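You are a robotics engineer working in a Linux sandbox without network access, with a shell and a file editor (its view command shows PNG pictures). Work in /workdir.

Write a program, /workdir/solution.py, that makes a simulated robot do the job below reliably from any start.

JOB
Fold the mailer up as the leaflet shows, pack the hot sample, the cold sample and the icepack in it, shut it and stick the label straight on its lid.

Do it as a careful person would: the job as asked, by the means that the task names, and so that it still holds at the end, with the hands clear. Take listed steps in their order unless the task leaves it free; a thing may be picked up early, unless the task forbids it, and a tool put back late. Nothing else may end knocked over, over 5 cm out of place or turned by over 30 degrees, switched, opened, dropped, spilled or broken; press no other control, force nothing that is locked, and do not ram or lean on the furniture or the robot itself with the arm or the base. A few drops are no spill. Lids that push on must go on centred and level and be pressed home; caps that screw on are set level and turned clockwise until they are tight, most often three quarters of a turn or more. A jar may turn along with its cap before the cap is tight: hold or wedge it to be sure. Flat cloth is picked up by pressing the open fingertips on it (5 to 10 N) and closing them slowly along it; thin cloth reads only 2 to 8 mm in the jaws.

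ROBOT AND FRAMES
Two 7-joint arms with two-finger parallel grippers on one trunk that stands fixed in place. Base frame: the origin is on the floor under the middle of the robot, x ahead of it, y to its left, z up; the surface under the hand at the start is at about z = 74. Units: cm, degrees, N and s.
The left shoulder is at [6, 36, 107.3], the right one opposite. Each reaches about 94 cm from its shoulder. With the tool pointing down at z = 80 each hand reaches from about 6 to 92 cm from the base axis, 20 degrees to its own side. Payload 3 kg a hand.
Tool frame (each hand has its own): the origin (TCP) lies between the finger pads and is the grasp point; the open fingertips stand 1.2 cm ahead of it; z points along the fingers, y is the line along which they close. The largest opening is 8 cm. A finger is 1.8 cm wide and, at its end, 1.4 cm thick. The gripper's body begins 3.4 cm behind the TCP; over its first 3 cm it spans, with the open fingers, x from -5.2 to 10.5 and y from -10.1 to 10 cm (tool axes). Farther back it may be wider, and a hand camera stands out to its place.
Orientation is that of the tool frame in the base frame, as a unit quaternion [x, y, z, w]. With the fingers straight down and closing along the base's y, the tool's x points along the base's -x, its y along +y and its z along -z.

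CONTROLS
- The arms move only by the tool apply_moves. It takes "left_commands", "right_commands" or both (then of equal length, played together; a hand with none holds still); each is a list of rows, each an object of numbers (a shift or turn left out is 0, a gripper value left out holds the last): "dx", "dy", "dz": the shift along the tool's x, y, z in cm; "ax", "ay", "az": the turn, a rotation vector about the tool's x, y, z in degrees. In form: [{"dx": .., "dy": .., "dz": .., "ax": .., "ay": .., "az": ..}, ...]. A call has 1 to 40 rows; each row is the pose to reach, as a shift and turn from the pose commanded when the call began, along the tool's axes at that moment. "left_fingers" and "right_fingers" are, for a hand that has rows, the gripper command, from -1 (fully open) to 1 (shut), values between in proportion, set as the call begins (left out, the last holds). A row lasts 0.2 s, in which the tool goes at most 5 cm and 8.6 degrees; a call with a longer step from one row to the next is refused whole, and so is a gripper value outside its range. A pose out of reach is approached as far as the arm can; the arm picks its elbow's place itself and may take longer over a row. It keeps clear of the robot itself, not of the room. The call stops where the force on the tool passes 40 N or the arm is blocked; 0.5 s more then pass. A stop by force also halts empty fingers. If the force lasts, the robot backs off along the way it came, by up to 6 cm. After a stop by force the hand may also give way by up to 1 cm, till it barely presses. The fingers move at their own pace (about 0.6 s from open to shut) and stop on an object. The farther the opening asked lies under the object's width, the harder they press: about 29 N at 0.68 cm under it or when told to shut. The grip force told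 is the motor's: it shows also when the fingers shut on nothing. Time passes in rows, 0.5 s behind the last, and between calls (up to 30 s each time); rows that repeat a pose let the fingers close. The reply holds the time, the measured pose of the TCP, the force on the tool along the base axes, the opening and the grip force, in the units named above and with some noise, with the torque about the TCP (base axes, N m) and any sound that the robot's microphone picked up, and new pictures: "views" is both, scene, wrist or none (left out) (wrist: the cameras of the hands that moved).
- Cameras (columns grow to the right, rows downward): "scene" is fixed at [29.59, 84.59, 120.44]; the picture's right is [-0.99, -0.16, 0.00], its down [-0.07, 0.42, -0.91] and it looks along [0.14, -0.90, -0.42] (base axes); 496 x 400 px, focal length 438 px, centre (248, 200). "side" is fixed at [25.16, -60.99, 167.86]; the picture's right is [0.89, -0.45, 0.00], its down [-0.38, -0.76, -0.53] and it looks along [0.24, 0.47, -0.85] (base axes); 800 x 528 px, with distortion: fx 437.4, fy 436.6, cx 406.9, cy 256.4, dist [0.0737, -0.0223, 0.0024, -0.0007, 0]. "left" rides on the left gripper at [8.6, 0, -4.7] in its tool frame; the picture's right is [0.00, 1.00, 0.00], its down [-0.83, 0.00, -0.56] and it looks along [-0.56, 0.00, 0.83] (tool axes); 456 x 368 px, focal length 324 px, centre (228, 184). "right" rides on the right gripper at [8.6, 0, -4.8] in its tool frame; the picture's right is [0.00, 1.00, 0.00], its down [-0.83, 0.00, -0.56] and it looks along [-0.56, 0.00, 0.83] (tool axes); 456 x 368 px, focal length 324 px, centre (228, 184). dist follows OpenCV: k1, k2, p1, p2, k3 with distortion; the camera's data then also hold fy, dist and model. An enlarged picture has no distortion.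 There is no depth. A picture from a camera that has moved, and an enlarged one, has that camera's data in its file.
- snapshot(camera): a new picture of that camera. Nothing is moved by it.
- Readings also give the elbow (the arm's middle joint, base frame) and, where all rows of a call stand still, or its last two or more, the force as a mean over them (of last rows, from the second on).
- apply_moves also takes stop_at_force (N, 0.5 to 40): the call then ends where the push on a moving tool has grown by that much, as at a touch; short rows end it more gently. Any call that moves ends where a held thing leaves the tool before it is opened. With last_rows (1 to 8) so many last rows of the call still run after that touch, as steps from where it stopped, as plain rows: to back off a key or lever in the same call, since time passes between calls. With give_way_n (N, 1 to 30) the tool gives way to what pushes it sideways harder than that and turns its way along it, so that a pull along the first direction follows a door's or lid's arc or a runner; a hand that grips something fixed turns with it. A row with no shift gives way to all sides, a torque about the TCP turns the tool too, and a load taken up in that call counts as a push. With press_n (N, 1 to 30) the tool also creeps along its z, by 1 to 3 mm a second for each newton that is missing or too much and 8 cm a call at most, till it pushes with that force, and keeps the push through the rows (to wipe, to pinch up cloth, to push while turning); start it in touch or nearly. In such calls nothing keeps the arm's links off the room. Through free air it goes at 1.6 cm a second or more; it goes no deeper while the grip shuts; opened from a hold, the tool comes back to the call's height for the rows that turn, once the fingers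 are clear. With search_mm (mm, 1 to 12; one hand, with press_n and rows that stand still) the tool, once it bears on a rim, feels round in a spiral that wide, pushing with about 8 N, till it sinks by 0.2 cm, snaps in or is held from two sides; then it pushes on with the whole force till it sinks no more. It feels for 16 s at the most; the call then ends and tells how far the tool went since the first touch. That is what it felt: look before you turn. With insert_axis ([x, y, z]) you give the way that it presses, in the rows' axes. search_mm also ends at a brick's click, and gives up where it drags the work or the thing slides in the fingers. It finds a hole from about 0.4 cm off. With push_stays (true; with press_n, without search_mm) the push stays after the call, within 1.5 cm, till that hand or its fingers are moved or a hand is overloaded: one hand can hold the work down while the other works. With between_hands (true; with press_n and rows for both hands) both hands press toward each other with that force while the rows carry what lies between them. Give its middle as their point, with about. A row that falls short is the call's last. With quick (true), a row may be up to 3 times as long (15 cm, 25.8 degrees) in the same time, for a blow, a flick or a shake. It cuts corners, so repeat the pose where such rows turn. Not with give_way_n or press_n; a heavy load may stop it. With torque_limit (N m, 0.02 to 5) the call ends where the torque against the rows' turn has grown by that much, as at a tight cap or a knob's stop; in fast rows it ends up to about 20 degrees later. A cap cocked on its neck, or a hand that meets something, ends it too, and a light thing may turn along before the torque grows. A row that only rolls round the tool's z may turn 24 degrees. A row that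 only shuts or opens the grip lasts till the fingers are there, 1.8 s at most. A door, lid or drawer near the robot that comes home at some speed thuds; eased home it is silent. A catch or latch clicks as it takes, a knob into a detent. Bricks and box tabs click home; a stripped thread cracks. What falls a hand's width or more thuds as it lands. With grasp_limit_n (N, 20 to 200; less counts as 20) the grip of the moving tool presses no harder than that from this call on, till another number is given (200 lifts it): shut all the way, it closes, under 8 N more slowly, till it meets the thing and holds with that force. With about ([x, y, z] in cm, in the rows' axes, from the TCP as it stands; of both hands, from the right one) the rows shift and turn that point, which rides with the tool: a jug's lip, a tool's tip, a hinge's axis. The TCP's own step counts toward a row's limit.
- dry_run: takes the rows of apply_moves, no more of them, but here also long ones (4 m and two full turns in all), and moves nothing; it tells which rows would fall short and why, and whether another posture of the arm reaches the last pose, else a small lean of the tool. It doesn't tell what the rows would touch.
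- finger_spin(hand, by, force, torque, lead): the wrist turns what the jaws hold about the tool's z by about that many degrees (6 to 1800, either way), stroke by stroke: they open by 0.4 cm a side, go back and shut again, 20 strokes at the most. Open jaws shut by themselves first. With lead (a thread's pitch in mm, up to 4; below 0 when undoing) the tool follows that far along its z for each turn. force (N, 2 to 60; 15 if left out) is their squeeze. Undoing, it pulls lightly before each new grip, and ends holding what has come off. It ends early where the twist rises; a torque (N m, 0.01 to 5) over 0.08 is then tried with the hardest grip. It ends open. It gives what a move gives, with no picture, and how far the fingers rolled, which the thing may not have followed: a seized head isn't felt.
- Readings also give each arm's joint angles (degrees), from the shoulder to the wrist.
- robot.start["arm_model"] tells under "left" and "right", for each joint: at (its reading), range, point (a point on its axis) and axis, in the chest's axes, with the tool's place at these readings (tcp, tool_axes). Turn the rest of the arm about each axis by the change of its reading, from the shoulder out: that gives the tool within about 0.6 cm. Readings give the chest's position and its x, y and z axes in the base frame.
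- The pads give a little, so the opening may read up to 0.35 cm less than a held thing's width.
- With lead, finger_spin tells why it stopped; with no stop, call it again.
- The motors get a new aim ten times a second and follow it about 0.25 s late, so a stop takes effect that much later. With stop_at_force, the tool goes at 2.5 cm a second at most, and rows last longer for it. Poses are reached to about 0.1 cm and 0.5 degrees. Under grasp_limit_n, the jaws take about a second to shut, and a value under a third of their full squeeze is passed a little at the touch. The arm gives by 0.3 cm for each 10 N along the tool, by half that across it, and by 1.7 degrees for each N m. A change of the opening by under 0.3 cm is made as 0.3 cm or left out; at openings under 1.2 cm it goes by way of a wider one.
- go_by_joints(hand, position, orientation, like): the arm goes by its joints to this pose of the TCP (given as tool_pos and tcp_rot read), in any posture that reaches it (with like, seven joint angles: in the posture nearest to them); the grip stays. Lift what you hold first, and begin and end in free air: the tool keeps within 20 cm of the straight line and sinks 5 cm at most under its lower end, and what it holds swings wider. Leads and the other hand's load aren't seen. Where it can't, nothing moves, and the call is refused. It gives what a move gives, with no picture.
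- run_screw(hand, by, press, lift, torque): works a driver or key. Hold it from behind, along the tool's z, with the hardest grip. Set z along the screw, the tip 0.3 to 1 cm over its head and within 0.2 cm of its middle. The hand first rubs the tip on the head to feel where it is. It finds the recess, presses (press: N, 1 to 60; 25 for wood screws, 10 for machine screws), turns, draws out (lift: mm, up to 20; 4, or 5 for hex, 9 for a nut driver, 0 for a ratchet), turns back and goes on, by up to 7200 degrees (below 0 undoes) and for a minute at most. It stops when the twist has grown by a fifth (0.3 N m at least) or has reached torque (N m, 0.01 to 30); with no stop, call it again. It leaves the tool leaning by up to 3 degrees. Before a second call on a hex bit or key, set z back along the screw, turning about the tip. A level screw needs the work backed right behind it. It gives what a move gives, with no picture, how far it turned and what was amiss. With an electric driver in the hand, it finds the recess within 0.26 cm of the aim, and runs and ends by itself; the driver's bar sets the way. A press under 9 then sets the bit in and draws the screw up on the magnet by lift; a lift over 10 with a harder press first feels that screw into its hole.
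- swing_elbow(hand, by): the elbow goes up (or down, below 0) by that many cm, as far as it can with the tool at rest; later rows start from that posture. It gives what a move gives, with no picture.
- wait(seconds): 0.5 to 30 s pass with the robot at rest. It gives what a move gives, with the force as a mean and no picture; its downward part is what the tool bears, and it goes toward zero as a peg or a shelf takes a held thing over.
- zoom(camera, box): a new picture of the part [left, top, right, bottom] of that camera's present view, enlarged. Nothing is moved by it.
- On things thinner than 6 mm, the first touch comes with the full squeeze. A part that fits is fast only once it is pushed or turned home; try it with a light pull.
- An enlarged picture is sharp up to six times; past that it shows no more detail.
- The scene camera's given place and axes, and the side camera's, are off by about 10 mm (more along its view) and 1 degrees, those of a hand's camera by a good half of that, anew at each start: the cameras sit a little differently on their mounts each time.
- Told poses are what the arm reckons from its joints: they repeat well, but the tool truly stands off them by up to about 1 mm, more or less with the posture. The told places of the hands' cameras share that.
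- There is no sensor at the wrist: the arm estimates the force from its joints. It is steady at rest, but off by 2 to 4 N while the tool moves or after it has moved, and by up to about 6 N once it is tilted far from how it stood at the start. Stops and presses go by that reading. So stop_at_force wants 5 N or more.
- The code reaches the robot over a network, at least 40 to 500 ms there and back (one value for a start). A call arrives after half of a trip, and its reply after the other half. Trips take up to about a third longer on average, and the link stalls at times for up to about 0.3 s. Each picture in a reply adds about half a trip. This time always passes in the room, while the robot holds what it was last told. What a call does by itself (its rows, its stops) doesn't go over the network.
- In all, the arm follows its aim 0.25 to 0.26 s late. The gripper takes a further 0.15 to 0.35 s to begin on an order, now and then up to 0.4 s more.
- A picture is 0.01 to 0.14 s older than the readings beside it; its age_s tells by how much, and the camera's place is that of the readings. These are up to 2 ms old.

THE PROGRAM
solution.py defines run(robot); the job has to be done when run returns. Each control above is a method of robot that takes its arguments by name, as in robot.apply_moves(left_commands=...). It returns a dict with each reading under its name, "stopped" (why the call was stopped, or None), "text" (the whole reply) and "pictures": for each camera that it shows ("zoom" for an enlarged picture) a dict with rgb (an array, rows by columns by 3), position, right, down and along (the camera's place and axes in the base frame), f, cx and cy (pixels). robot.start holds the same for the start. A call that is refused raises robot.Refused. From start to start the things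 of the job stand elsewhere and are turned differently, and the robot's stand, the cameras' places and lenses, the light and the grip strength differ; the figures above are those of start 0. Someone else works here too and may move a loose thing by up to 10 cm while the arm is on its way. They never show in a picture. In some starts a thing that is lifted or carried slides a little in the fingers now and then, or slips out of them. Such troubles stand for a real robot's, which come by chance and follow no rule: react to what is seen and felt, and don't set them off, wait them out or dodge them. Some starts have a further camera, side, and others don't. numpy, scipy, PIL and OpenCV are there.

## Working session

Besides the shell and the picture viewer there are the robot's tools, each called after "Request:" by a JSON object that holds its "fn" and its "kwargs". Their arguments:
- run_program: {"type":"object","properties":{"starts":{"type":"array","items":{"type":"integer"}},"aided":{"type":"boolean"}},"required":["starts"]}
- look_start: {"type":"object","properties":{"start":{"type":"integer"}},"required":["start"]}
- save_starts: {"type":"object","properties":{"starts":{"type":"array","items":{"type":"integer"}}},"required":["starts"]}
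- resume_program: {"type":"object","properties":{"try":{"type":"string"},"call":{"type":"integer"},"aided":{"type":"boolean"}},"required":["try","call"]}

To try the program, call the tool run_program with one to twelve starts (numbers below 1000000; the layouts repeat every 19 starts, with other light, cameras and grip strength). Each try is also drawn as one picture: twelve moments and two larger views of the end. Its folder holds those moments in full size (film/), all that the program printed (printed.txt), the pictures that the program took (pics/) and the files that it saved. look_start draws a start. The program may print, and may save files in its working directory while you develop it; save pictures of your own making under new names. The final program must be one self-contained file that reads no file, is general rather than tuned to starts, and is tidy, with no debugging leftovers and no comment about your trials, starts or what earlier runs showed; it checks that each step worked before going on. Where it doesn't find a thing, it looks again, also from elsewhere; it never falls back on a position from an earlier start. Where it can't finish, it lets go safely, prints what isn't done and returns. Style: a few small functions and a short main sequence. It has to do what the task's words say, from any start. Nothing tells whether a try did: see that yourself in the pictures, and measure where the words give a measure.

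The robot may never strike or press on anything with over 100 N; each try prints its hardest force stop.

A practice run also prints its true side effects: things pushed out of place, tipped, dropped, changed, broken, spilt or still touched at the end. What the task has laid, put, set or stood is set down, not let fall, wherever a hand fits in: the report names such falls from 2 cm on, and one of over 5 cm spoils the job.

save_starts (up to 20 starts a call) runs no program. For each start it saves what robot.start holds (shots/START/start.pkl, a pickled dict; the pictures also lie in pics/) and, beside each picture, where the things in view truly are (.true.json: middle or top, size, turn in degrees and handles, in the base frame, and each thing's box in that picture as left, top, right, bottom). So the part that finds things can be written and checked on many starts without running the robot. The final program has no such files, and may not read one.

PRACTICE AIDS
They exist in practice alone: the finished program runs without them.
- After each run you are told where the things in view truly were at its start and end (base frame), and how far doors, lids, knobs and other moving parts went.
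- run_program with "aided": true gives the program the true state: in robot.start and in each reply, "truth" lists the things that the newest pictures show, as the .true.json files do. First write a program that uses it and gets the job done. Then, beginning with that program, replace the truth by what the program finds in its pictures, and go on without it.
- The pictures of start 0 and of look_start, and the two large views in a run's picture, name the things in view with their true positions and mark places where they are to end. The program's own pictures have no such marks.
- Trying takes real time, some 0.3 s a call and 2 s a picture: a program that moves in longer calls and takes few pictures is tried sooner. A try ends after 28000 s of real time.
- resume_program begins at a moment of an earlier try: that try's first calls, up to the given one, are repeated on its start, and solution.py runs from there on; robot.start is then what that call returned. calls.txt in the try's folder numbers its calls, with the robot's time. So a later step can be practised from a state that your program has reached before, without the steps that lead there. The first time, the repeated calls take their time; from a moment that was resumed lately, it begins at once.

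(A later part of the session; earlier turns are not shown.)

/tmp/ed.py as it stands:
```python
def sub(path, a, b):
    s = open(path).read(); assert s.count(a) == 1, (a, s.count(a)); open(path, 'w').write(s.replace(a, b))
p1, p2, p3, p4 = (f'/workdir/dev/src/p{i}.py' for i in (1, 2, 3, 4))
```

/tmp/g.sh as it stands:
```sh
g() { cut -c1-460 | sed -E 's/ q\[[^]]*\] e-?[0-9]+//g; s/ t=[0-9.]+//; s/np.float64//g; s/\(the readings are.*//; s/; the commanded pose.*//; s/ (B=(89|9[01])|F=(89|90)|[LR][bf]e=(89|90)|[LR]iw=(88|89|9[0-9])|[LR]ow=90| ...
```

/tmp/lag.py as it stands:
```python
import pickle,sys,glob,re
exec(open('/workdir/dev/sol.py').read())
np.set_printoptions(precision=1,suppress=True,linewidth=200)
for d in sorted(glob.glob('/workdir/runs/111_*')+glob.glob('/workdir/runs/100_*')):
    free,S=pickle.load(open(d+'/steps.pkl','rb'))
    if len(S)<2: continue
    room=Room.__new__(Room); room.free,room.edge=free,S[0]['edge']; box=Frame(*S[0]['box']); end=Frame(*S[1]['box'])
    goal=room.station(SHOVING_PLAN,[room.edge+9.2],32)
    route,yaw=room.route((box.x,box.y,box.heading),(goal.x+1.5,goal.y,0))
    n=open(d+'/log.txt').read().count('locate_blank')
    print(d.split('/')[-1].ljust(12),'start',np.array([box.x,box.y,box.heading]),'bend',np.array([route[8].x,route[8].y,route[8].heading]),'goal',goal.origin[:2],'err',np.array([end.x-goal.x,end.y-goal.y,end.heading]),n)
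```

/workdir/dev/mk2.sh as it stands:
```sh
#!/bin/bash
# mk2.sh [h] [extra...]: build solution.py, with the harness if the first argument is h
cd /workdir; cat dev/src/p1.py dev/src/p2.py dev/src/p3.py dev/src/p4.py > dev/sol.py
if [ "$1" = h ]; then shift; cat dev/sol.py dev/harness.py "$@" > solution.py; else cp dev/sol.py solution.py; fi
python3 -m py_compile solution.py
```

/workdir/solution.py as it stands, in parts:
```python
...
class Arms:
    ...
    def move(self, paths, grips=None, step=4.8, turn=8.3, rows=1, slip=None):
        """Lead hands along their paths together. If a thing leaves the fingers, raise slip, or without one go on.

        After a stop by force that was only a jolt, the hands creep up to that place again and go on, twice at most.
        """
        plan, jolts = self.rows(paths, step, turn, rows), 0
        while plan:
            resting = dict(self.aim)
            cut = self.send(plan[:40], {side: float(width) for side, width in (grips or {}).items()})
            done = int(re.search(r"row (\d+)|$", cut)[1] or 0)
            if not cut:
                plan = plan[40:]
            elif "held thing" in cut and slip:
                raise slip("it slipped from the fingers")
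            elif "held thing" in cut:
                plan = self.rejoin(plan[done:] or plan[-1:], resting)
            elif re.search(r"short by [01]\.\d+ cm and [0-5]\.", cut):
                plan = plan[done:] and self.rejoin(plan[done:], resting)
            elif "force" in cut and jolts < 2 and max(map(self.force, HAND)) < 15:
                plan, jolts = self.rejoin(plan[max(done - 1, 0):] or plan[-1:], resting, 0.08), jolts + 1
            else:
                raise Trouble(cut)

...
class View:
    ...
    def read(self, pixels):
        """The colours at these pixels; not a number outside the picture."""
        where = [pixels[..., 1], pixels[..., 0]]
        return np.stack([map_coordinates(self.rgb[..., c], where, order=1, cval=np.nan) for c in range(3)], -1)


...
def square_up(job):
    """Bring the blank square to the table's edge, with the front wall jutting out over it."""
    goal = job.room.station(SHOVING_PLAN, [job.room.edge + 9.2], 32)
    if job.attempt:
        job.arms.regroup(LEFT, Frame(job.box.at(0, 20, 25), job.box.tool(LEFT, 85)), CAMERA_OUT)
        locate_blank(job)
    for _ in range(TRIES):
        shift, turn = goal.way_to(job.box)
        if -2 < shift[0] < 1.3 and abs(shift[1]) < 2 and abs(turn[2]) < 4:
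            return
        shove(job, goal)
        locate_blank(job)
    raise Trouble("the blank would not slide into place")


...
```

Request:
{"fn": "run_program", "kwargs": {"starts": [20,26,29,31,21,4], "aided": true}}

```text
start 20: the program ran to its end; ended at 85 s after 38 calls; force stops 0; side effects: sample box front is still touched; picture: runs/112_start20/film.png
truly, at the start (base frame, cm): mailer middle [55.2, 0.8, 74.1], turned -144.0 degrees; hot sample middle [47.3, 24.8, 75.2], turned -53.0 degrees; mailer inside top [55.5, 0.5, 74.3], turned -144.0 degrees; cold sample middle [53.1, 29.5, 75.2], turned -50.0 degrees; icepack middle [58.8, 34.3, 75.2], turned -47.0 degrees; label middle [56.6, -38.3, 81.5], turned -110.0 degrees; mailer tuck flap middle [70.7, -20.7, 74.1], turned to -0.0 degrees (shut 90.0, open 0.0); mailer right lid wing middle [56.4, -20.5, 74.1], turned to 0.0 degrees (shut 90.0, open 0.0); mailer lid middle [65.7, -13.7, 74.1], turned to -0.0 degrees (shut 90.0, open 0.0); label feeder middle [59.8, -39.4, 77.7], turned -110.0 degrees; mailer back wall middle [60.5, -6.5, 74.1], turned to -0.0 degrees (shut 90.0, open 0.0); mailer right back ear middle [50.2, -13.8, 74.1], turned to 0.0 degrees (shut 90.0, open 0.0); mailer left lid wing middle [75.1, -7.1, 74.1], turned to 0.0 degrees (shut 90.0, open 0.0); sample tray middle [53.1, 29.5, 74.4], turned -50.0 degrees; mailer left back ear middle [70.7, 1.0, 74.1], turned to 0.0 degrees (shut 90.0, open 0.0); mailer right outer wall middle [44.3, -7.1, 74.1], turned to -0.0 degrees (shut 90.0, open 0.0)
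truly, at the end (base frame, cm): mailer middle [42.2, -6.5, 74.1], turned -94.0 degrees; hot sample middle [46.5, 25.5, 75.2], turned -56.0 degrees; mailer inside top [42.6, -6.5, 74.3], turned -94.0 degrees; cold sample middle [52.5, 30.0, 75.2], turned -53.0 degrees; icepack middle [58.5, 34.5, 75.2], turned -50.0 degrees; label middle [56.6, -38.3, 81.5], turned -110.0 degrees; mailer left front ear middle [37.1, 6.5, 77.2], turned to 0.1 degrees (shut 90.0, open 0.0); mailer front wall middle [36.3, -6.1, 77.3], turned to 89.4 degrees (shut 90.0, open 0.0); mailer left outer wall middle [43.1, 7.0, 74.3], turned to 2.1 degrees (shut 90.0, open 0.0); mailer left wall top middle [43.3, 10.5, 74.4], turned to 2.0 degrees (shut 90.0, open 0.0); label feeder middle [59.8, -39.4, 77.7], turned -110.0 degrees; mailer left back ear middle [50.2, 5.7, 76.9], turned to 0.1 degrees (shut 90.0, open 0.0); mailer back wall middle [49.4, -6.9, 77.0], turned to 64.9 degrees (shut 90.0, open 0.0); mailer left inner wall middle [43.6, 13.9, 74.7], turned to 1.6 degrees (shut 90.0, open 0.0); mailer left lid wing middle [53.9, 4.3, 85.1], turned to 0.3 degrees (shut 90.0, open 0.0); mailer right front ear middle [35.4, -18.7, 77.2], turned to 0.0 degrees (shut 90.0, open 0.0)
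truly, parts that move: mailer tuck flap turns from 90 (shut) to 0 (open) degrees: -0 at the start, -0 to 2.6 on the way, -0 at the end; mailer right lid wing turns from 90 (shut) to 0 (open) degrees: 0 at the start, 0 to 0.7 on the way, 0.7 at the end; mailer lid turns from 90 (shut) to 0 (open) degrees: -0 at the start, -0 to 4.1 on the way, 0.6 at the end; mailer back wall turns from 90 (shut) to 0 (open) degrees: -0 at the start, -0 to 137.6 on the way, 64.9 at the end; mailer right back ear turns from 90 (shut) to 0 (open) degrees: 0 at the start, 0 to 0 on the way, 0 at the end; mailer left lid wing turns from 90 (shut) to 0 (open) degrees: 0 at the start, 0 to 0.3 on the way, 0.3 at the end; mailer left back ear turns from 90 (shut) to 0 (open) degrees: 0 at the start, 0 to 0.1 on the way, 0.1 at the end; mailer right outer wall turns from 90 (shut) to 0 (open) degrees: -0 at the start, -0 to -0 on the way, 0 at the end

start 26: the program ran to its end; ended at 77 s after 35 calls; force stops 1, the hardest at 40 N; side effects: sample box front is still touched; picture: runs/112_start26/film.png
truly, at the start (base frame, cm): mailer middle [51.4, -0.5, 74.1], turned -23.0 degrees; hot sample middle [43.2, 47.7, 75.2], turned -141.0 degrees; mailer inside top [51.6, -0.2, 74.3], turned -23.0 degrees; cold sample middle [48.2, 42.1, 75.2], turned -138.0 degrees; icepack middle [53.2, 36.5, 75.2], turned -135.0 degrees; label middle [57.3, -32.7, 81.5], turned -103.0 degrees; sample tray middle [48.2, 42.1, 74.4], turned -138.0 degrees; mailer tuck flap middle [61.7, 23.9, 74.1], turned to -0.0 degrees (shut 90.0, open 0.0); mailer left lid wing middle [47.8, 20.5, 74.1], turned to 0.0 degrees (shut 90.0, open 0.0); mailer left front ear middle [36.4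, -3.9, 74.1], turned to -0.0 degrees (shut 90.0, open 0.0); mailer lid middle [58.4, 16.0, 74.1], turned to -0.0 degrees (shut 90.0, open 0.0); mailer front wall middle [48.0, -8.9, 74.1], turned to 0.0 degrees (shut 90.0, open 0.0); mailer left outer wall middle [39.0, 4.7, 74.1], turned to -0.0 degrees (shut 90.0, open 0.0); mailer left wall top middle [35.8, 6.0, 74.1], turned to 0.0 degrees (shut 90.0, open 0.0); mailer left inner wall middle [32.6, 7.4, 74.1], turned to 0.0 degrees (shut 90.0, open 0.0); mailer left back ear middle [43.3, 12.6, 74.1], turned to 0.0 degrees (shut 90.0, open 0.0)
truly, at the end (base frame, cm): mailer middle [38.1, 1.2, 74.3], turned -88.0 degrees; hot sample middle [43.2, 47.7, 75.2], turned -141.0 degrees; mailer inside top [38.5, 1.2, 74.4], turned -88.0 degrees; cold sample middle [48.2, 42.1, 75.2], turned -138.0 degrees; icepack middle [53.2, 36.5, 75.2], turned -135.0 degrees; label middle [57.3, -32.7, 81.5], turned -103.0 degrees; mailer left front ear middle [31.8, 13.7, 77.5], turned to 0.0 degrees (shut 90.0, open 0.0); mailer front wall middle [32.2, 1.1, 77.6], turned to 87.6 degrees (shut 90.0, open 0.0); mailer left outer wall middle [37.7, 14.7, 74.3], turned to 0.4 degrees (shut 90.0, open 0.0); mailer left wall top middle [37.6, 18.2, 74.4], turned to -0.0 degrees (shut 90.0, open 0.0); mailer left back ear middle [45.3, 14.0, 76.7], turned to 0.1 degrees (shut 90.0, open 0.0); mailer left inner wall middle [37.6, 21.6, 74.4], turned to -0.0 degrees (shut 90.0, open 0.0); mailer back wall middle [45.7, 1.4, 76.8], turned to 59.1 degrees (shut 90.0, open 0.0); label feeder middle [60.5, -33.5, 77.7], turned -103.0 degrees; mailer right lid wing middle [50.8, -10.0, 84.4], turned to 0.3 degrees (shut 90.0, open 0.0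); mailer left lid wing middle [50.1, 13.1, 84.4], turned to 0.2 degrees (shut 90.0, open 0.0)
truly, parts that move: mailer tuck flap turns from 90 (shut) to 0 (open) degrees: -0 at the start, -0 to 2.6 on the way, -0 at the end; mailer left lid wing turns from 90 (shut) to 0 (open) degrees: 0 at the start, 0 to 0.2 on the way, 0.2 at the end; mailer left front ear turns from 90 (shut) to 0 (open) degrees: -0 at the start, -0 to -0 on the way, 0 at the end; mailer lid turns from 90 (shut) to 0 (open) degrees: -0 at the start, -0 to 4.5 on the way, 1.3 at the end; mailer front wall turns from 90 (shut) to 0 (open) degrees: 0 at the start, 0 to 87.6 on the way, 87.6 at the end; mailer left outer wall turns from 90 (shut) to 0 (open) degrees: -0 at the start, -3.2 to 0.4 on the way, 0.4 at the end; mailer left wall top turns from 90 (shut) to 0 (open) degrees: 0 at the start, 0 to 0 on the way, -0 at the end; mailer left inner wall turns from 90 (shut) to 0 (open) degrees: 0 at the start, 0 to 0 on the way, -0 at the end

start 29: the program ran to its end; ended at 95 s after 43 calls; force stops 0; side effects: sample box front is still touched; picture: runs/112_start29/film.png
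truly, at the start (base frame, cm): mailer middle [45.0, 6.6, 74.1], turned -126.0 degrees; hot sample middle [41.6, 49.1, 75.2], turned -145.0 degrees; mailer inside top [45.3, 6.4, 74.3], turned -126.0 degrees; cold sample middle [46.3, 43.2, 75.2], turned -142.0 degrees; icepack middle [50.9, 37.3, 75.2], turned -139.0 degrees; label middle [54.8, -34.1, 81.5], turned -98.0 degrees; mailer left lid wing middle [66.4, 5.3, 74.1], turned to 0.0 degrees (shut 90.0, open 0.0); mailer lid middle [59.5, -3.9, 74.1], turned to -0.0 degrees (shut 90.0, open 0.0); mailer tuck flap middle [66.4, -9.0, 74.1], turned to -0.0 degrees (shut 90.0, open 0.0); sample box leaflet middle [88.3, 6.0, 87.3], turned -91.0 degrees; mailer back wall middle [52.3, 1.3, 74.1], turned to -0.0 degrees (shut 90.0, open 0.0); mailer left back ear middle [59.7, 11.6, 74.1], turned to 0.0 degrees (shut 90.0, open 0.0); sample tray middle [46.3, 43.2, 74.4], turned -142.0 degrees; mailer right lid wing middle [52.8, -13.3, 74.1], turned to 0.0 degrees (shut 90.0, open 0.0); mailer left front ear middle [45.2, 22.1, 74.1], turned to -0.0 degrees (shut 90.0, open 0.0); mailer left outer wall middle [53.0, 17.5, 74.1], turned to -0.0 degrees (shut 90.0, open 0.0)
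truly, at the end (base frame, cm): mailer middle [37.4, 0.7, 74.3], turned -90.0 degrees; hot sample middle [41.6, 49.1, 75.2], turned -145.0 degrees; mailer inside top [37.8, 0.7, 74.5], turned -90.0 degrees; cold sample middle [46.3, 43.2, 75.2], turned -142.0 degrees; icepack middle [50.9, 37.3, 75.2], turned -139.0 degrees; label middle [54.8, -34.1, 81.5], turned -98.0 degrees; mailer left front ear middle [31.4, 13.3, 77.5], turned to 0.0 degrees (shut 90.0, open 0.0); mailer front wall middle [31.4, 0.7, 77.6], turned to 87.4 degrees (shut 90.0, open 0.0); mailer left outer wall middle [37.4, 14.2, 74.4], turned to 0.5 degrees (shut 90.0, open 0.0); mailer left wall top middle [37.4, 17.7, 74.4], turned to -0.1 degrees (shut 90.0, open 0.0); mailer left back ear middle [44.9, 13.3, 76.7], turned to 0.0 degrees (shut 90.0, open 0.0); mailer back wall middle [44.9, 0.7, 76.8], turned to 60.2 degrees (shut 90.0, open 0.0); mailer left inner wall middle [37.4, 21.1, 74.4], turned to -0.0 degrees (shut 90.0, open 0.0); label feeder middle [58.0, -34.6, 77.7], turned -98.0 degrees; mailer right lid wing middle [49.5, -10.9, 84.5], turned to 0.3 degrees (shut 90.0, open 0.0); mailer left lid wing middle [49.6, 12.2, 84.5], turned to 0.1 degrees (shut 90.0, open 0.0)
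truly, parts that move: mailer left lid wing turns from 90 (shut) to 0 (open) degrees: 0 at the start, 0 to 0.2 on the way, 0.1 at the end; mailer lid turns from 90 (shut) to 0 (open) degrees: -0 at the start, -0 to 4.9 on the way, 1.2 at the end; mailer tuck flap turns from 90 (shut) to 0 (open) degrees: -0 at the start, -0 to 1.4 on the way, -0 at the end; mailer back wall turns from 90 (shut) to 0 (open) degrees: -0 at the start, -0.1 to 138 on the way, 60.2 at the end; mailer left back ear turns from 90 (shut) to 0 (open) degrees: 0 at the start, -0.3 to 0.5 on the way, 0 at the end; mailer right lid wing turns from 90 (shut) to 0 (open) degrees: 0 at the start, 0 to 0.7 on the way, 0.3 at the end; mailer left front ear turns from 90 (shut) to 0 (open) degrees: -0 at the start, -0 to 0.1 on the way, 0 at the end; mailer left outer wall turns from 90 (shut) to 0 (open) degrees: -0 at the start, -3.1 to 0.5 on the way, 0.5 at the end

start 31: the program ran to its end; ended at 70 s after 33 calls; force stops 0; side effects: sample box front is still touched; picture: runs/112_start31/film.png
truly, at the start (base frame, cm): mailer middle [52.4, -16.1, 74.1], turned -83.0 degrees; hot sample middle [49.0, 26.9, 75.2], turned -117.0 degrees; mailer inside top [52.8, -16.0, 74.3], turned -83.0 degrees; cold sample middle [55.9, 23.8, 75.2], turned -114.0 degrees; icepack middle [62.7, 20.6, 75.2], turned -111.0 degrees; label middle [58.8, -52.1, 81.5], turned -65.0 degrees; sample tray middle [55.9, 23.8, 74.4], turned -114.0 degrees; mailer left inner wall middle [50.1, 4.2, 74.1], turned to 0.0 degrees (shut 90.0, open 0.0); mailer left wall top middle [50.5, 0.8, 74.1], turned to 0.0 degrees (shut 90.0, open 0.0); label feeder middle [61.8, -50.7, 77.7], turned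 -65.0 degrees; mailer right inner wall middle [54.8, -36.4, 74.1], turned to 0.0 degrees (shut 90.0, open 0.0); mailer right wall top middle [54.4, -33.0, 74.1], turned to 0.0 degrees (shut 90.0, open 0.0); mailer left outer wall middle [50.9, -2.7, 74.1], turned to -0.0 degrees (shut 90.0, open 0.0); mailer right outer wall middle [54.0, -29.5, 74.1], turned to -0.0 degrees (shut 90.0, open 0.0); mailer right back ear middle [62.7, -27.6, 74.1], turned to 0.0 degrees (shut 90.0, open 0.0); mailer left back ear middle [59.9, -2.5, 74.1], turned to 0.0 degrees (shut 90.0, open 0.0)
truly, at the end (base frame, cm): mailer middle [42.4, -4.7, 74.2], turned -89.0 degrees; hot sample middle [49.0, 26.9, 75.2], turned -117.0 degrees; mailer inside top [42.8, -4.7, 74.3], turned -89.0 degrees; cold sample middle [55.8, 23.8, 75.2], turned -114.0 degrees; icepack middle [62.7, 20.6, 75.2], turned -111.0 degrees; label middle [58.8, -52.1, 81.5], turned -65.0 degrees; mailer left front ear middle [36.3, 7.9, 77.2], turned to 0.0 degrees (shut 90.0, open 0.0); mailer front wall middle [36.5, -4.8, 77.3], turned to 88.8 degrees (shut 90.0, open 0.0); mailer left outer wall middle [42.2, 8.8, 74.2], turned to 0.4 degrees (shut 90.0, open 0.0); mailer left wall top middle [42.2, 12.3, 74.2], turned to -0.5 degrees (shut 90.0, open 0.0); mailer left back ear middle [49.7, 8.0, 76.7], turned to 0.0 degrees (shut 90.0, open 0.0); mailer back wall middle [49.9, -4.6, 76.9], turned to 59.2 degrees (shut 90.0, open 0.0); mailer left inner wall middle [42.1, 15.7, 74.2], turned to -0.3 degrees (shut 90.0, open 0.0); mailer right front ear middle [36.6, -17.4, 77.2], turned to 0.0 degrees (shut 90.0, open 0.0); mailer right lid wing middle [54.7, -16.1, 84.5], turned to 0.4 degrees (shut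 90.0, open 0.0); mailer left lid wing middle [54.4, 7.0, 84.5], turned to 0.2 degrees (shut 90.0, open 0.0)
truly, parts that move: mailer left inner wall turns from 90 (shut) to 0 (open) degrees: 0 at the start, -0.3 to 0 on the way, -0.3 at the end; mailer left wall top turns from 90 (shut) to 0 (open) degrees: 0 at the start, -0.5 to 0 on the way, -0.5 at the end; mailer right inner wall turns from 90 (shut) to 0 (open) degrees: 0 at the start, 0 to 0 on the way, -0 at the end; mailer right wall top turns from 90 (shut) to 0 (open) degrees: 0 at the start, 0 to 0 on the way, -0 at the end; mailer left outer wall turns from 90 (shut) to 0 (open) degrees: -0 at the start, -3.6 to 0.4 on the way, 0.4 at the end; mailer right outer wall turns from 90 (shut) to 0 (open) degrees: -0 at the start, -0 to -0 on the way, 0 at the end; mailer right back ear turns from 90 (shut) to 0 (open) degrees: 0 at the start, 0 to 0 on the way, 0 at the end; mailer left back ear turns from 90 (shut) to 0 (open) degrees: 0 at the start, 0 to 0.1 on the way, 0 at the end

start 21: the program ran to its end; ended at 88 s after 34 calls; force stops 0; side effects: sample box front is still touched; picture: runs/112_start21/film.png
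truly, at the start (base frame, cm): mailer middle [41.0, -11.1, 74.1], turned -100.0 degrees; hot sample middle [47.9, 28.8, 75.2], turned 68.0 degrees; mailer inside top [41.4, -11.2, 74.3], turned -100.0 degrees; cold sample middle [40.8, 31.2, 75.2], turned 71.0 degrees; icepack middle [33.7, 33.6, 75.2], turned 74.0 degrees; label middle [47.0, -46.6, 81.5], turned -74.0 degrees; mailer tuck flap middle [67.0, -16.0, 74.1], turned to -0.0 degrees (shut 90.0, open 0.0); mailer lid middle [58.7, -14.4, 74.1], turned to -0.0 degrees (shut 90.0, open 0.0); sample tray middle [40.8, 31.2, 74.4], turned 71.0 degrees; mailer right lid wing middle [56.6, -25.8, 74.1], turned to 0.0 degrees (shut 90.0, open 0.0); sample box leaflet middle [81.5, -5.0, 87.3], turned -94.0 degrees; mailer back wall middle [49.9, -12.8, 74.1], turned to -0.0 degrees (shut 90.0, open 0.0); mailer left lid wing middle [60.8, -3.1, 74.1], turned to 0.0 degrees (shut 90.0, open 0.0); mailer left inner wall middle [44.7, 8.9, 74.1], turned to 0.0 degrees (shut 90.0, open 0.0); mailer right back ear middle [47.5, -25.2, 74.1], turned to 0.0 degrees (shut 90.0, open 0.0); mailer left wall top middle [44.1, 5.6, 74.1], turned to 0.0 degrees (shut 90.0, open 0.0)
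truly, at the end (base frame, cm): mailer middle [31.9, -0.2, 74.3], turned -87.0 degrees; hot sample middle [47.9, 28.8, 75.2], turned 68.0 degrees; mailer inside top [32.3, -0.2, 74.4], turned -87.0 degrees; cold sample middle [40.8, 31.2, 75.2], turned 71.0 degrees; icepack middle [33.7, 33.6, 75.2], turned 74.0 degrees; label middle [47.0, -46.6, 81.5], turned -74.0 degrees; mailer left front ear middle [25.4, 12.1, 77.5], turned to 0.0 degrees (shut 90.0, open 0.0); mailer front wall middle [26.0, -0.5, 77.6], turned to 87.9 degrees (shut 90.0, open 0.0); mailer left outer wall middle [31.3, 13.3, 74.3], turned to 0.6 degrees (shut 90.0, open 0.0); mailer left wall top middle [31.2, 16.7, 74.4], turned to -0.0 degrees (shut 90.0, open 0.0); mailer left back ear middle [38.8, 12.7, 76.7], turned to 0.1 degrees (shut 90.0, open 0.0); mailer back wall middle [39.5, 0.1, 76.9], turned to 60.5 degrees (shut 90.0, open 0.0); mailer left inner wall middle [31.0, 20.2, 74.4], turned to -0.0 degrees (shut 90.0, open 0.0); mailer right front ear middle [26.6, -13.1, 77.5], turned to 0.0 degrees (shut 90.0, open 0.0); mailer right lid wing middle [44.5, -11.2, 84.6], turned to 0.3 degrees (shut 90.0, open 0.0); mailer left lid wing middle [43.5, 11.9, 84.6], turned to 0.2 degrees (shut 90.0, open 0.0)
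truly, parts that move: mailer tuck flap turns from 90 (shut) to 0 (open) degrees: -0 at the start, -0 to 2.8 on the way, -0 at the end; mailer lid turns from 90 (shut) to 0 (open) degrees: -0 at the start, -0 to 4.7 on the way, 1.4 at the end; mailer right lid wing turns from 90 (shut) to 0 (open) degrees: 0 at the start, 0 to 0.3 on the way, 0.3 at the end; mailer back wall turns from 90 (shut) to 0 (open) degrees: -0 at the start, -0 to 138.2 on the way, 60.5 at the end; mailer left lid wing turns from 90 (shut) to 0 (open) degrees: 0 at the start, 0 to 0.2 on the way, 0.2 at the end; mailer left inner wall turns from 90 (shut) to 0 (open) degrees: 0 at the start, 0 to 0 on the way, -0 at the end; mailer right back ear turns from 90 (shut) to 0 (open) degrees: 0 at the start, 0 to 0.1 on the way, 0 at the end; mailer left wall top turns from 90 (shut) to 0 (open) degrees: 0 at the start, 0 to 0 on the way, -0 at the end

start 4: the program ran to its end; ended at 86 s after 34 calls; force stops 0; side effects: sample box front is still touched; picture: runs/112_start4/film.png
truly, at the start (base frame, cm): mailer middle [41.0, 8.3, 74.1], turned -61.0 degrees; hot sample middle [43.3, 41.9, 75.2], turned -109.0 degrees; mailer inside top [41.4, 8.5, 74.3], turned -61.0 degrees; cold sample middle [50.5, 39.8, 75.2], turned -106.0 degrees; icepack middle [57.7, 37.7, 75.2], turned -103.0 degrees; label middle [46.3, -32.1, 81.5], turned -100.0 degrees; mailer right wall top middle [49.2, -6.6, 74.1], turned to 0.0 degrees (shut 90.0, open 0.0); mailer right outer wall middle [47.5, -3.5, 74.1], turned to -0.0 degrees (shut 90.0, open 0.0); mailer right inner wall middle [50.8, -9.6, 74.1], turned to 0.0 degrees (shut 90.0, open 0.0); mailer right front ear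 middle [39.3, -7.0, 74.1], turned to -0.0 degrees (shut 90.0, open 0.0); mailer right back ear middle [54.9, 1.5, 74.1], turned to 0.0 degrees (shut 90.0, open 0.0); mailer front wall middle [33.1, 4.0, 74.1], turned to 0.0 degrees (shut 90.0, open 0.0); mailer back wall middle [49.0, 12.7, 74.1], turned to -0.0 degrees (shut 90.0, open 0.0); mailer right lid wing middle [62.4, 6.8, 74.1], turned to 0.0 degrees (shut 90.0, open 0.0); sample tray middle [50.5, 39.8, 74.4], turned -106.0 degrees; label feeder middle [49.5, -32.6, 77.7], turned -100.0 degrees
truly, at the end (base frame, cm): mailer middle [32.7, -1.0, 74.2], turned -88.0 degrees; hot sample middle [43.3, 41.9, 75.2], turned -109.0 degrees; mailer inside top [33.1, -1.0, 74.4], turned -88.0 degrees; cold sample middle [50.5, 39.8, 75.2], turned -106.0 degrees; icepack middle [57.7, 37.7, 75.2], turned -103.0 degrees; label middle [46.3, -32.1, 81.5], turned -100.0 degrees; mailer left front ear middle [26.4, 11.5, 77.3], turned to 0.0 degrees (shut 90.0, open 0.0); mailer front wall middle [26.8, -1.1, 77.5], turned to 88.5 degrees (shut 90.0, open 0.0); mailer left outer wall middle [32.3, 12.5, 74.3], turned to 0.6 degrees (shut 90.0, open 0.0); mailer left wall top middle [32.2, 16.0, 74.3], turned to -0.0 degrees (shut 90.0, open 0.0); mailer left back ear middle [39.8, 11.8, 76.8], turned to 0.1 degrees (shut 90.0, open 0.0); label feeder middle [49.5, -32.6, 77.7], turned -100.0 degrees; mailer back wall middle [40.2, -0.8, 76.9], turned to 60.9 degrees (shut 90.0, open 0.0); mailer left inner wall middle [32.1, 19.4, 74.3], turned to -0.0 degrees (shut 90.0, open 0.0); mailer right front ear middle [27.1, -13.8, 77.3], turned to 0.1 degrees (shut 90.0, open 0.0); mailer right lid wing middle [44.9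, -12.2, 84.7], turned to 0.2 degrees (shut 90.0, open 0.0)
truly, parts that move: mailer right wall top turns from 90 (shut) to 0 (open) degrees: 0 at the start, 0 to 0 on the way, 0 at the end; mailer right outer wall turns from 90 (shut) to 0 (open) degrees: -0 at the start, -0 to -0 on the way, 0 at the end; mailer right inner wall turns from 90 (shut) to 0 (open) degrees: 0 at the start, 0 to 0 on the way, -0 at the end; mailer right front ear turns from 90 (shut) to 0 (open) degrees: -0 at the start, -0 to 0.1 on the way, 0.1 at the end; mailer right back ear turns from 90 (shut) to 0 (open) degrees: 0 at the start, 0 to 0.1 on the way, 0 at the end; mailer front wall turns from 90 (shut) to 0 (open) degrees: 0 at the start, 0 to 88.5 on the way, 88.5 at the end; mailer back wall turns from 90 (shut) to 0 (open) degrees: -0 at the start, -0 to 138.4 on the way, 60.9 at the end; mailer right lid wing turns from 90 (shut) to 0 (open) degrees: 0 at the start, 0 to 0.2 on the way, 0.2 at the end
```

```bash
cd /workdir; . /tmp/g.sh; sed -i "s#glob.glob('/workdir/runs/111_\*')+glob.glob('/workdir/runs/100_\*')#glob.glob('/workdir/runs/'+sys.argv[1]+'_*')#" /tmp/lag.py; python3 /tmp/lag.py 112; for s in 20 29 26; do sed -n '/STEP 0 /,/STEP 1 /p' runs/112_start$s/log.txt | g 190 | grep -E "shove:58[89]|shove:59|fit|raise|STEP 1|!!"; done
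```

```text
112_start20  start [ 55.2   0.8 -54. ] bend [ 41.7 -10.8 -27. ] goal [42.7 -7.5] err [-0.6  0.5 -3.6] 1
112_start21  start [ 41.1 -11.2 -10.5] bend [31.6 -4.2  0. ] goal [32.7  0. ] err [-0.8 -0.4  2.7] 1
112_start26  start [51.5 -0.3 67.9] bend [45.3 -0.1 33.9] goal [37.7  0. ] err [0.3 1.2 1.6] 1
112_start29  start [ 45.    6.7 -35.8] bend [ 42.1   2.  -17.9] goal [37.7  0. ] err [-0.3  0.5  0.1] 2
112_start31  start [ 52.4 -16.2   6.5] bend [ 50.3 -13.5   6.5] goal [42.7 -5.5] err [-0.3  0.2  0.9] 1
112_start4   start [41.   8.2 28.7] bend [35.6 -1.3  0. ] goal [32.7  0. ] err [ 0.1 -1.4  1.9] 1
10 shove:588 L* F[0, 0, 0] o0.0/31 R* F[0, -2, 2] o0.0/33  box[-0.   0.   0.1] 0.0  
11 shove:589 L* F[0, 1, -1] o0.0/32 R* F[-1, -1, 1] o0.0/33  box[-0.   0.   0.1] 0.0  
14 shove:592 L* F[-1, 1, 0] o0.0/32 R* F[0, -1, 1] o0.0/33  box[-0.   0.   0.1] 0.0  
15 shove:593 L* F[2, 2, 0] o0.0/32 R* F[-1, -2, 1] o0.0/33  box[-9.4 -6.2  0.2] 14.0  
16 shove:593 L* F[2, 0, 0] o0.0/32 R* F[-2, -1, 1] o0.0/34  box[-12.2  -7.6   0.1] 37.0  
17 shove:593 L* F[0, 0, 0] o0.0/32 R* F[0, -1, 1] o0.0/33  box[-13.1  -7.8   0.2] 50.0  
18 shove:594 L* F[0, 0, 0] o0.0/32 R* F[-1, -1, 1] o0.0/33  box[-13.1  -7.8   0.2] 50.0  
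   fit [42.13 -7.02 -3.63] 0.79 err[ 0.03 -0.02  0.37]
  29 raise_walls:654 L* F[-1, -3, 2] o0.26/43 R F[2, -1, 10] o0.0/24 B=108 F=9 lid=2 box[ 2.7  0.3 -0.1] -1.4 tilt109  
  30 raise_walls:655 L F[-1, 2, 2] o0.26/44 R* F[1, 0, 2] o0.0/23 B=108 F=10 box[ 3.   0.3 -0.2] -0.4 tilt108  
  31 raise_walls:656 L* F[3, -2, 9] o0.26/43 R F[1, -1, 2] o0.0/24 B=137 F=4 Low=-2 box[ 3.2  0.4 -1.8] 0.6 tilt138  !!['left hand out of reach, approached as far as the arm can: row 10 (row
  32 raise_walls:656 L* F[3, -3, 9] o0.26/43 R* F[0, -1, 2] o0.0/23 B=137 F=4 Low=-2 box[ 3.2  0.4 -1.8] 0.6 tilt138  !!['left hand out of reach, approached as far as the arm can: row 1 (row
  33 raise_walls:656 L* F[3, -2, 8] o0.26/43 R* F[0, -1, 2] o0.0/23 B=137 F=4 Low=-2 box[ 3.2  0.4 -1.8] 0.6 tilt138  !!['left hand out of reach, approached as far as the arm can: row 1 (row
  34 raise_walls:656 L* F[3, -4, 8] o0.26/43 R* F[1, -1, 1] o0.0/23 B=137 F=4 Low=-3 box[ 3.1  0.4 -1.8] 0.6 tilt138  !!['left hand out of reach, approached as far as the arm can: row 1 (row
  35 raise_walls:656 L* F[4, -3, 9] o0.26/43 R* F[1, -1, 1] o0.0/22 B=138 F=3 Low=-3 box[ 3.1  0.5 -1.8] 0.6 tilt138  !!['left hand out of reach, approached as far as the arm can: row 1 (row
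  36 raise_walls:657 L* F[-1, 2, 11] o0.26/42 R F[0, -1, 2] o0.0/23 B=65 Liw=2 Low=2 Lwt=2 box[0.1 0.5 0.1] -0.4  
STEP 1 fold up the front and back walls call=36 box[0.1 0.5 0.1] -0.4 B=65 Liw=2 Low=2 Lwt=2 ((33.5), (42.1), (-7.0))
10 shove:588 L* F[-2, 2, 4] o0.0/18 R* F[0, 0, 1] o0.0/16  box[ 0.  -0.1  0.1] -0.2  
11 shove:589 L* F[-3, 0, 1] o0.0/17 R* F[1, -1, 0] o0.0/17  box[ 0.  -0.1  0.1] -0.2  
14 shove:592 L* F[-1, 0, 1] o0.0/17 R* F[0, 0, 0] o0.0/16  box[ 0.  -0.1  0.1] -0.2  
15 shove:593 L* F[-1, 0, 1] o0.0/17 R* F[0, 1, 1] o0.0/16  box[-5.  -3.6  0.2] 20.8  
16 shove:593 L* F[-3, 2, -1] o0.0/17 R* F[-1, -1, 0] o0.0/16  box[-8.5 -5.3  0.2] 28.8  
17 shove:594 L* F[-2, 2, 2] o0.0/17 R* F[0, 1, 0] o0.0/17  box[-8.5 -5.3  0.2] 28.8  
   fit [36.47  1.51 -6.33] 0.74 err[-0.03  0.11  0.67]
21 shove:588 L* F[-3, 1, 2] o0.0/18 R* F[0, 1, 1] o0.0/16  box[ 0.  -0.1  0.2] -0.7  
22 shove:589 L* F[-2, 1, 0] o0.0/19 R* F[0, 0, 1] o0.0/16  box[ 0.  -0.1  0.2] -0.7  
25 shove:592 L* F[0, 0, 3] o0.0/17 R* F[0, 0, 1] o0.0/16  box[ 0.  -0.1  0.2] -0.7  
26 shove:593 L* F[-1, -1, 1] o0.0/18 R* F[-1, 1, 0] o0.0/17  box[ 0.9 -1.1  0.2] 6.3  
27 shove:594 L* F[-1, 0, 1] o0.0/18 R* F[0, 1, 1] o0.0/16  box[ 0.9 -1.1  0.2] 6.3  
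   fit [37.36  0.51  0.06] 0.79 err[-0.04  0.11  0.06]
  38 raise_walls:654 L* F[-5, -3, 3] o0.27/23 R F[0, 0, 10] o0.0/18 B=107 F=9 lid=2 box[ 2.8  0.3 -0. ] -1.1 tilt110  
  39 raise_walls:655 L F[0, 3, 4] o0.27/23 R* F[1, 0, -2] o0.0/18 B=107 F=11 box[ 3.   0.3 -0.1] -1.1 tilt108  
  40 raise_walls:656 L* F[5, 1, 16] o0.29/23 R F[0, -1, -1] o0.0/18 B=138 F=7 Low=-3 box[ 3.9  0.3 -1.9] -0.1 tilt139  
  41 raise_walls:657 L* F[-2, 1, 3] o0.27/23 R F[0, 0, -1] o0.0/18 B=60 F=87 box[0.  0.2 0.3] -0.1 tilt2  
STEP 1 fold up the front and back walls call=41 box[0.  0.2 0.3] -0.1 tilt2 B=60 F=87 ((28.5), (37.4), (0.5))
10 shove:588 L* F[0, 0, -1] o0.0/21 R* F[2, -1, -1] o0.0/21  box[-0.1 -0.2  0.1] -0.9  
11 shove:589 L* F[1, -1, -1] o0.0/21 R* F[0, -1, -1] o0.0/21  box[-0.1 -0.2  0.1] -0.9  
14 shove:592 L* F[1, -1, 1] o0.0/21 R* F[0, -2, 0] o0.0/21  box[-0.1 -0.2  0.1] -0.9  
15 shove:593 L* F[-1, 0, -1] o0.0/21 R* F[1, -1, -1] o0.0/21  box[-5.1 -0.5  0.1] -27.9  
16 shove:593 L* F[-1, 1, 0] o0.0/22 R* F[1, 0, -1] o0.0/21  box[-9.9  1.1  0.2] -55.9  
17 shove:593 L* F[0, 1, 2] o0.0/21 R* F[0, -1, -1] o0.0/0  box[-13.4   1.2   0.2] -66.9  !!['stopped in row 25 (right hand): the force on the tool passed its limit at 40 N 
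18 shove:593 L* F[-1, 1, 1] o0.0/21 R* F[1, 0, -1] o0.0/0  box[-13.4   1.2   0.2] -66.9  
19 shove:594 L* F[1, -1, 0] o0.0/21 R* F[1, -1, -1] o0.0/0  box[-13.4   1.2   0.2] -66.9  
   fit [38.05  1.19  1.61] 0.79 err[-0.05  0.29  0.61]
  30 raise_walls:654 L* F[-2, -6, 1] o0.28/26 R F[-1, -1, 11] o0.0/21 B=107 F=9 lid=3 box[ 2.6  0.1 -0. ] -1.6 tilt109  
  31 raise_walls:655 L F[1, 0, 2] o0.28/27 R* F[1, -1, -1] o0.0/21 B=106 F=12 box[ 3.1  0.2 -0.1] -0.6 tilt107  
  32 raise_walls:656 L* F[5, -2, 15] o0.28/27 R F[0, -1, -2] o0.0/21 B=138 F=7 Low=-3 box[ 3.9  0.2 -1.9] 0.4 tilt139  
  33 raise_walls:657 L* F[0, -1, 2] o0.28/27 R F[0, -2, -2] o0.0/21 B=59 F=88 box[0.1 0.  0.3] 0.4 tilt1  
STEP 1 fold up the front and back walls call=33 box[0.1 0.  0.3] 0.4 tilt1 B=59 F=88 ((28.5), (38.0), (1.2))
```

```bash
cd /workdir; for d in runs/112_* runs/111_* runs/100_*; do x=$(grep -oE "short by [0-9.]+ cm and [0-9.]+" $d/log.txt | tr '\n' ';'); [ -n "$x" ] && echo $d $x; done; grep -E "out of reach" runs/112_start20/log.txt | head -1 | cut -c1-700
```

```text
runs/112_start20 short by 0.3 cm and 1.0;short by 0.9 cm and 2.0;short by 1.1 cm and 3.0;short by 1.3 cm and 3.0;short by 1.3 cm and 3.0;
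runs/111_start20 short by 0.4 cm and 1.0;short by 1.0 cm and 2.0;short by 1.0 cm and 2.0;
runs/100_start1 short by 0.3 cm and 1.0;short by 0.9 cm and 2.0;short by 0.8 cm and 1.0;
  31 t=72.8 raise_walls:656 L* F[3, -2, 9] o0.26/43 q[28, 79, 0, 25, 22, 122, -62] e21 R F[1, -1, 2] o0.0/24 B=137 F=4 Low=-2 box[ 3.2  0.4 -1.8] 0.6 tilt138  !!['left hand out of reach, approached as far as the arm can: row 10 (row 10: the arm is stretched; short by 0.3 cm and 1.0 degrees)']
```

```bash
cd /workdir; python3 - <<'E'
exec(open('/tmp/ed.py').read())
sub(p1, r'''r"short by [01]\.\d+ cm and [0-5]\."''', r'''r"short by [0-2]\.\d+ cm and \d\."''')
sub(p4, '''abs(turn[2]) < 4:''', '''abs(turn[2]) < 3:''')
E
dev/mk2.sh; awk 'length>120{print FILENAME": "FNR": "length": "$0}' dev/src/p*.py; python3 -m pyflakes solution.py 2>&1 | head; grep -n "#" solution.py | grep -v "^[0-9]*:# ---"
```

```text
dev/src/p3.py: 31: 124:         cells = [(x + cos * u - sin * v - self.CORNER[0]) / self.CELL, (y + sin * u + cos * v - self.CORNER[1]) / self.CELL]
dev/src/p4.py: 124: 122:                LEFT: [Frame(box.at(-8, 7, 12), box.tool(LEFT, 90)), under_edge(-13.3, 3, 17)]}, {RIGHT: SHUT, LEFT: OPEN})
dev/src/p4.py: 184: 123:     goal = job.room.station(EARS_PLAN[side], [x for x in (42, 40, 44, 38, 46, 48) if x > job.room.edge + 6.5], 38, job.box)
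dev/src/p4.py: 310: 127:         return against_flap(box, side, 90, 8 + 44 * share, 8, 3 + 1.5 * share, -3.8 + 2.8 * share, 70 - 40 * share, 52 * share)
dev/src/p4.py: 325: 123:     arms.go(side, astride_wall(box, side, -0.1, 2.9, 7.6, 30, 52), astride_wall(box, side, -0.1, 2.9, 7.6, 26, 40), rows=2)
dev/src/p4.py: 326: 121:     for shift, height, width, back, out in ((-0.1, 2.9, 6.6, 22, 33), (-0.1, 2.8, 5.7, 17, 24), (-0.1, 2.7, 4.7, 11, 14),
dev/src/p4.py: 579: 121:     arms.both(lambda side: [front(side, 78, 60), front(side, 70, 63), front(side, 62, 66), across(side, 55, 66)], step=1)
python3.13: No module named pyflakes
22:# The mailer: card thickness, height of the creases in it, half sizes of the floor, height of the walls.
26:# The gripper: how far the tips stand ahead of the tool point, and a finger's half width and thickness.
30:# Joint angles with the elbow high: the camera turned to the robot, turned outwards, and reaching in from the side.
666:EAR_FOLD = 84  # With the front wall leaning out, its ears swing clear of the slots in the floor.
1145:    # The wrist reaches this lean only with the camera on that side of the label's line on which the shoulder is.
```

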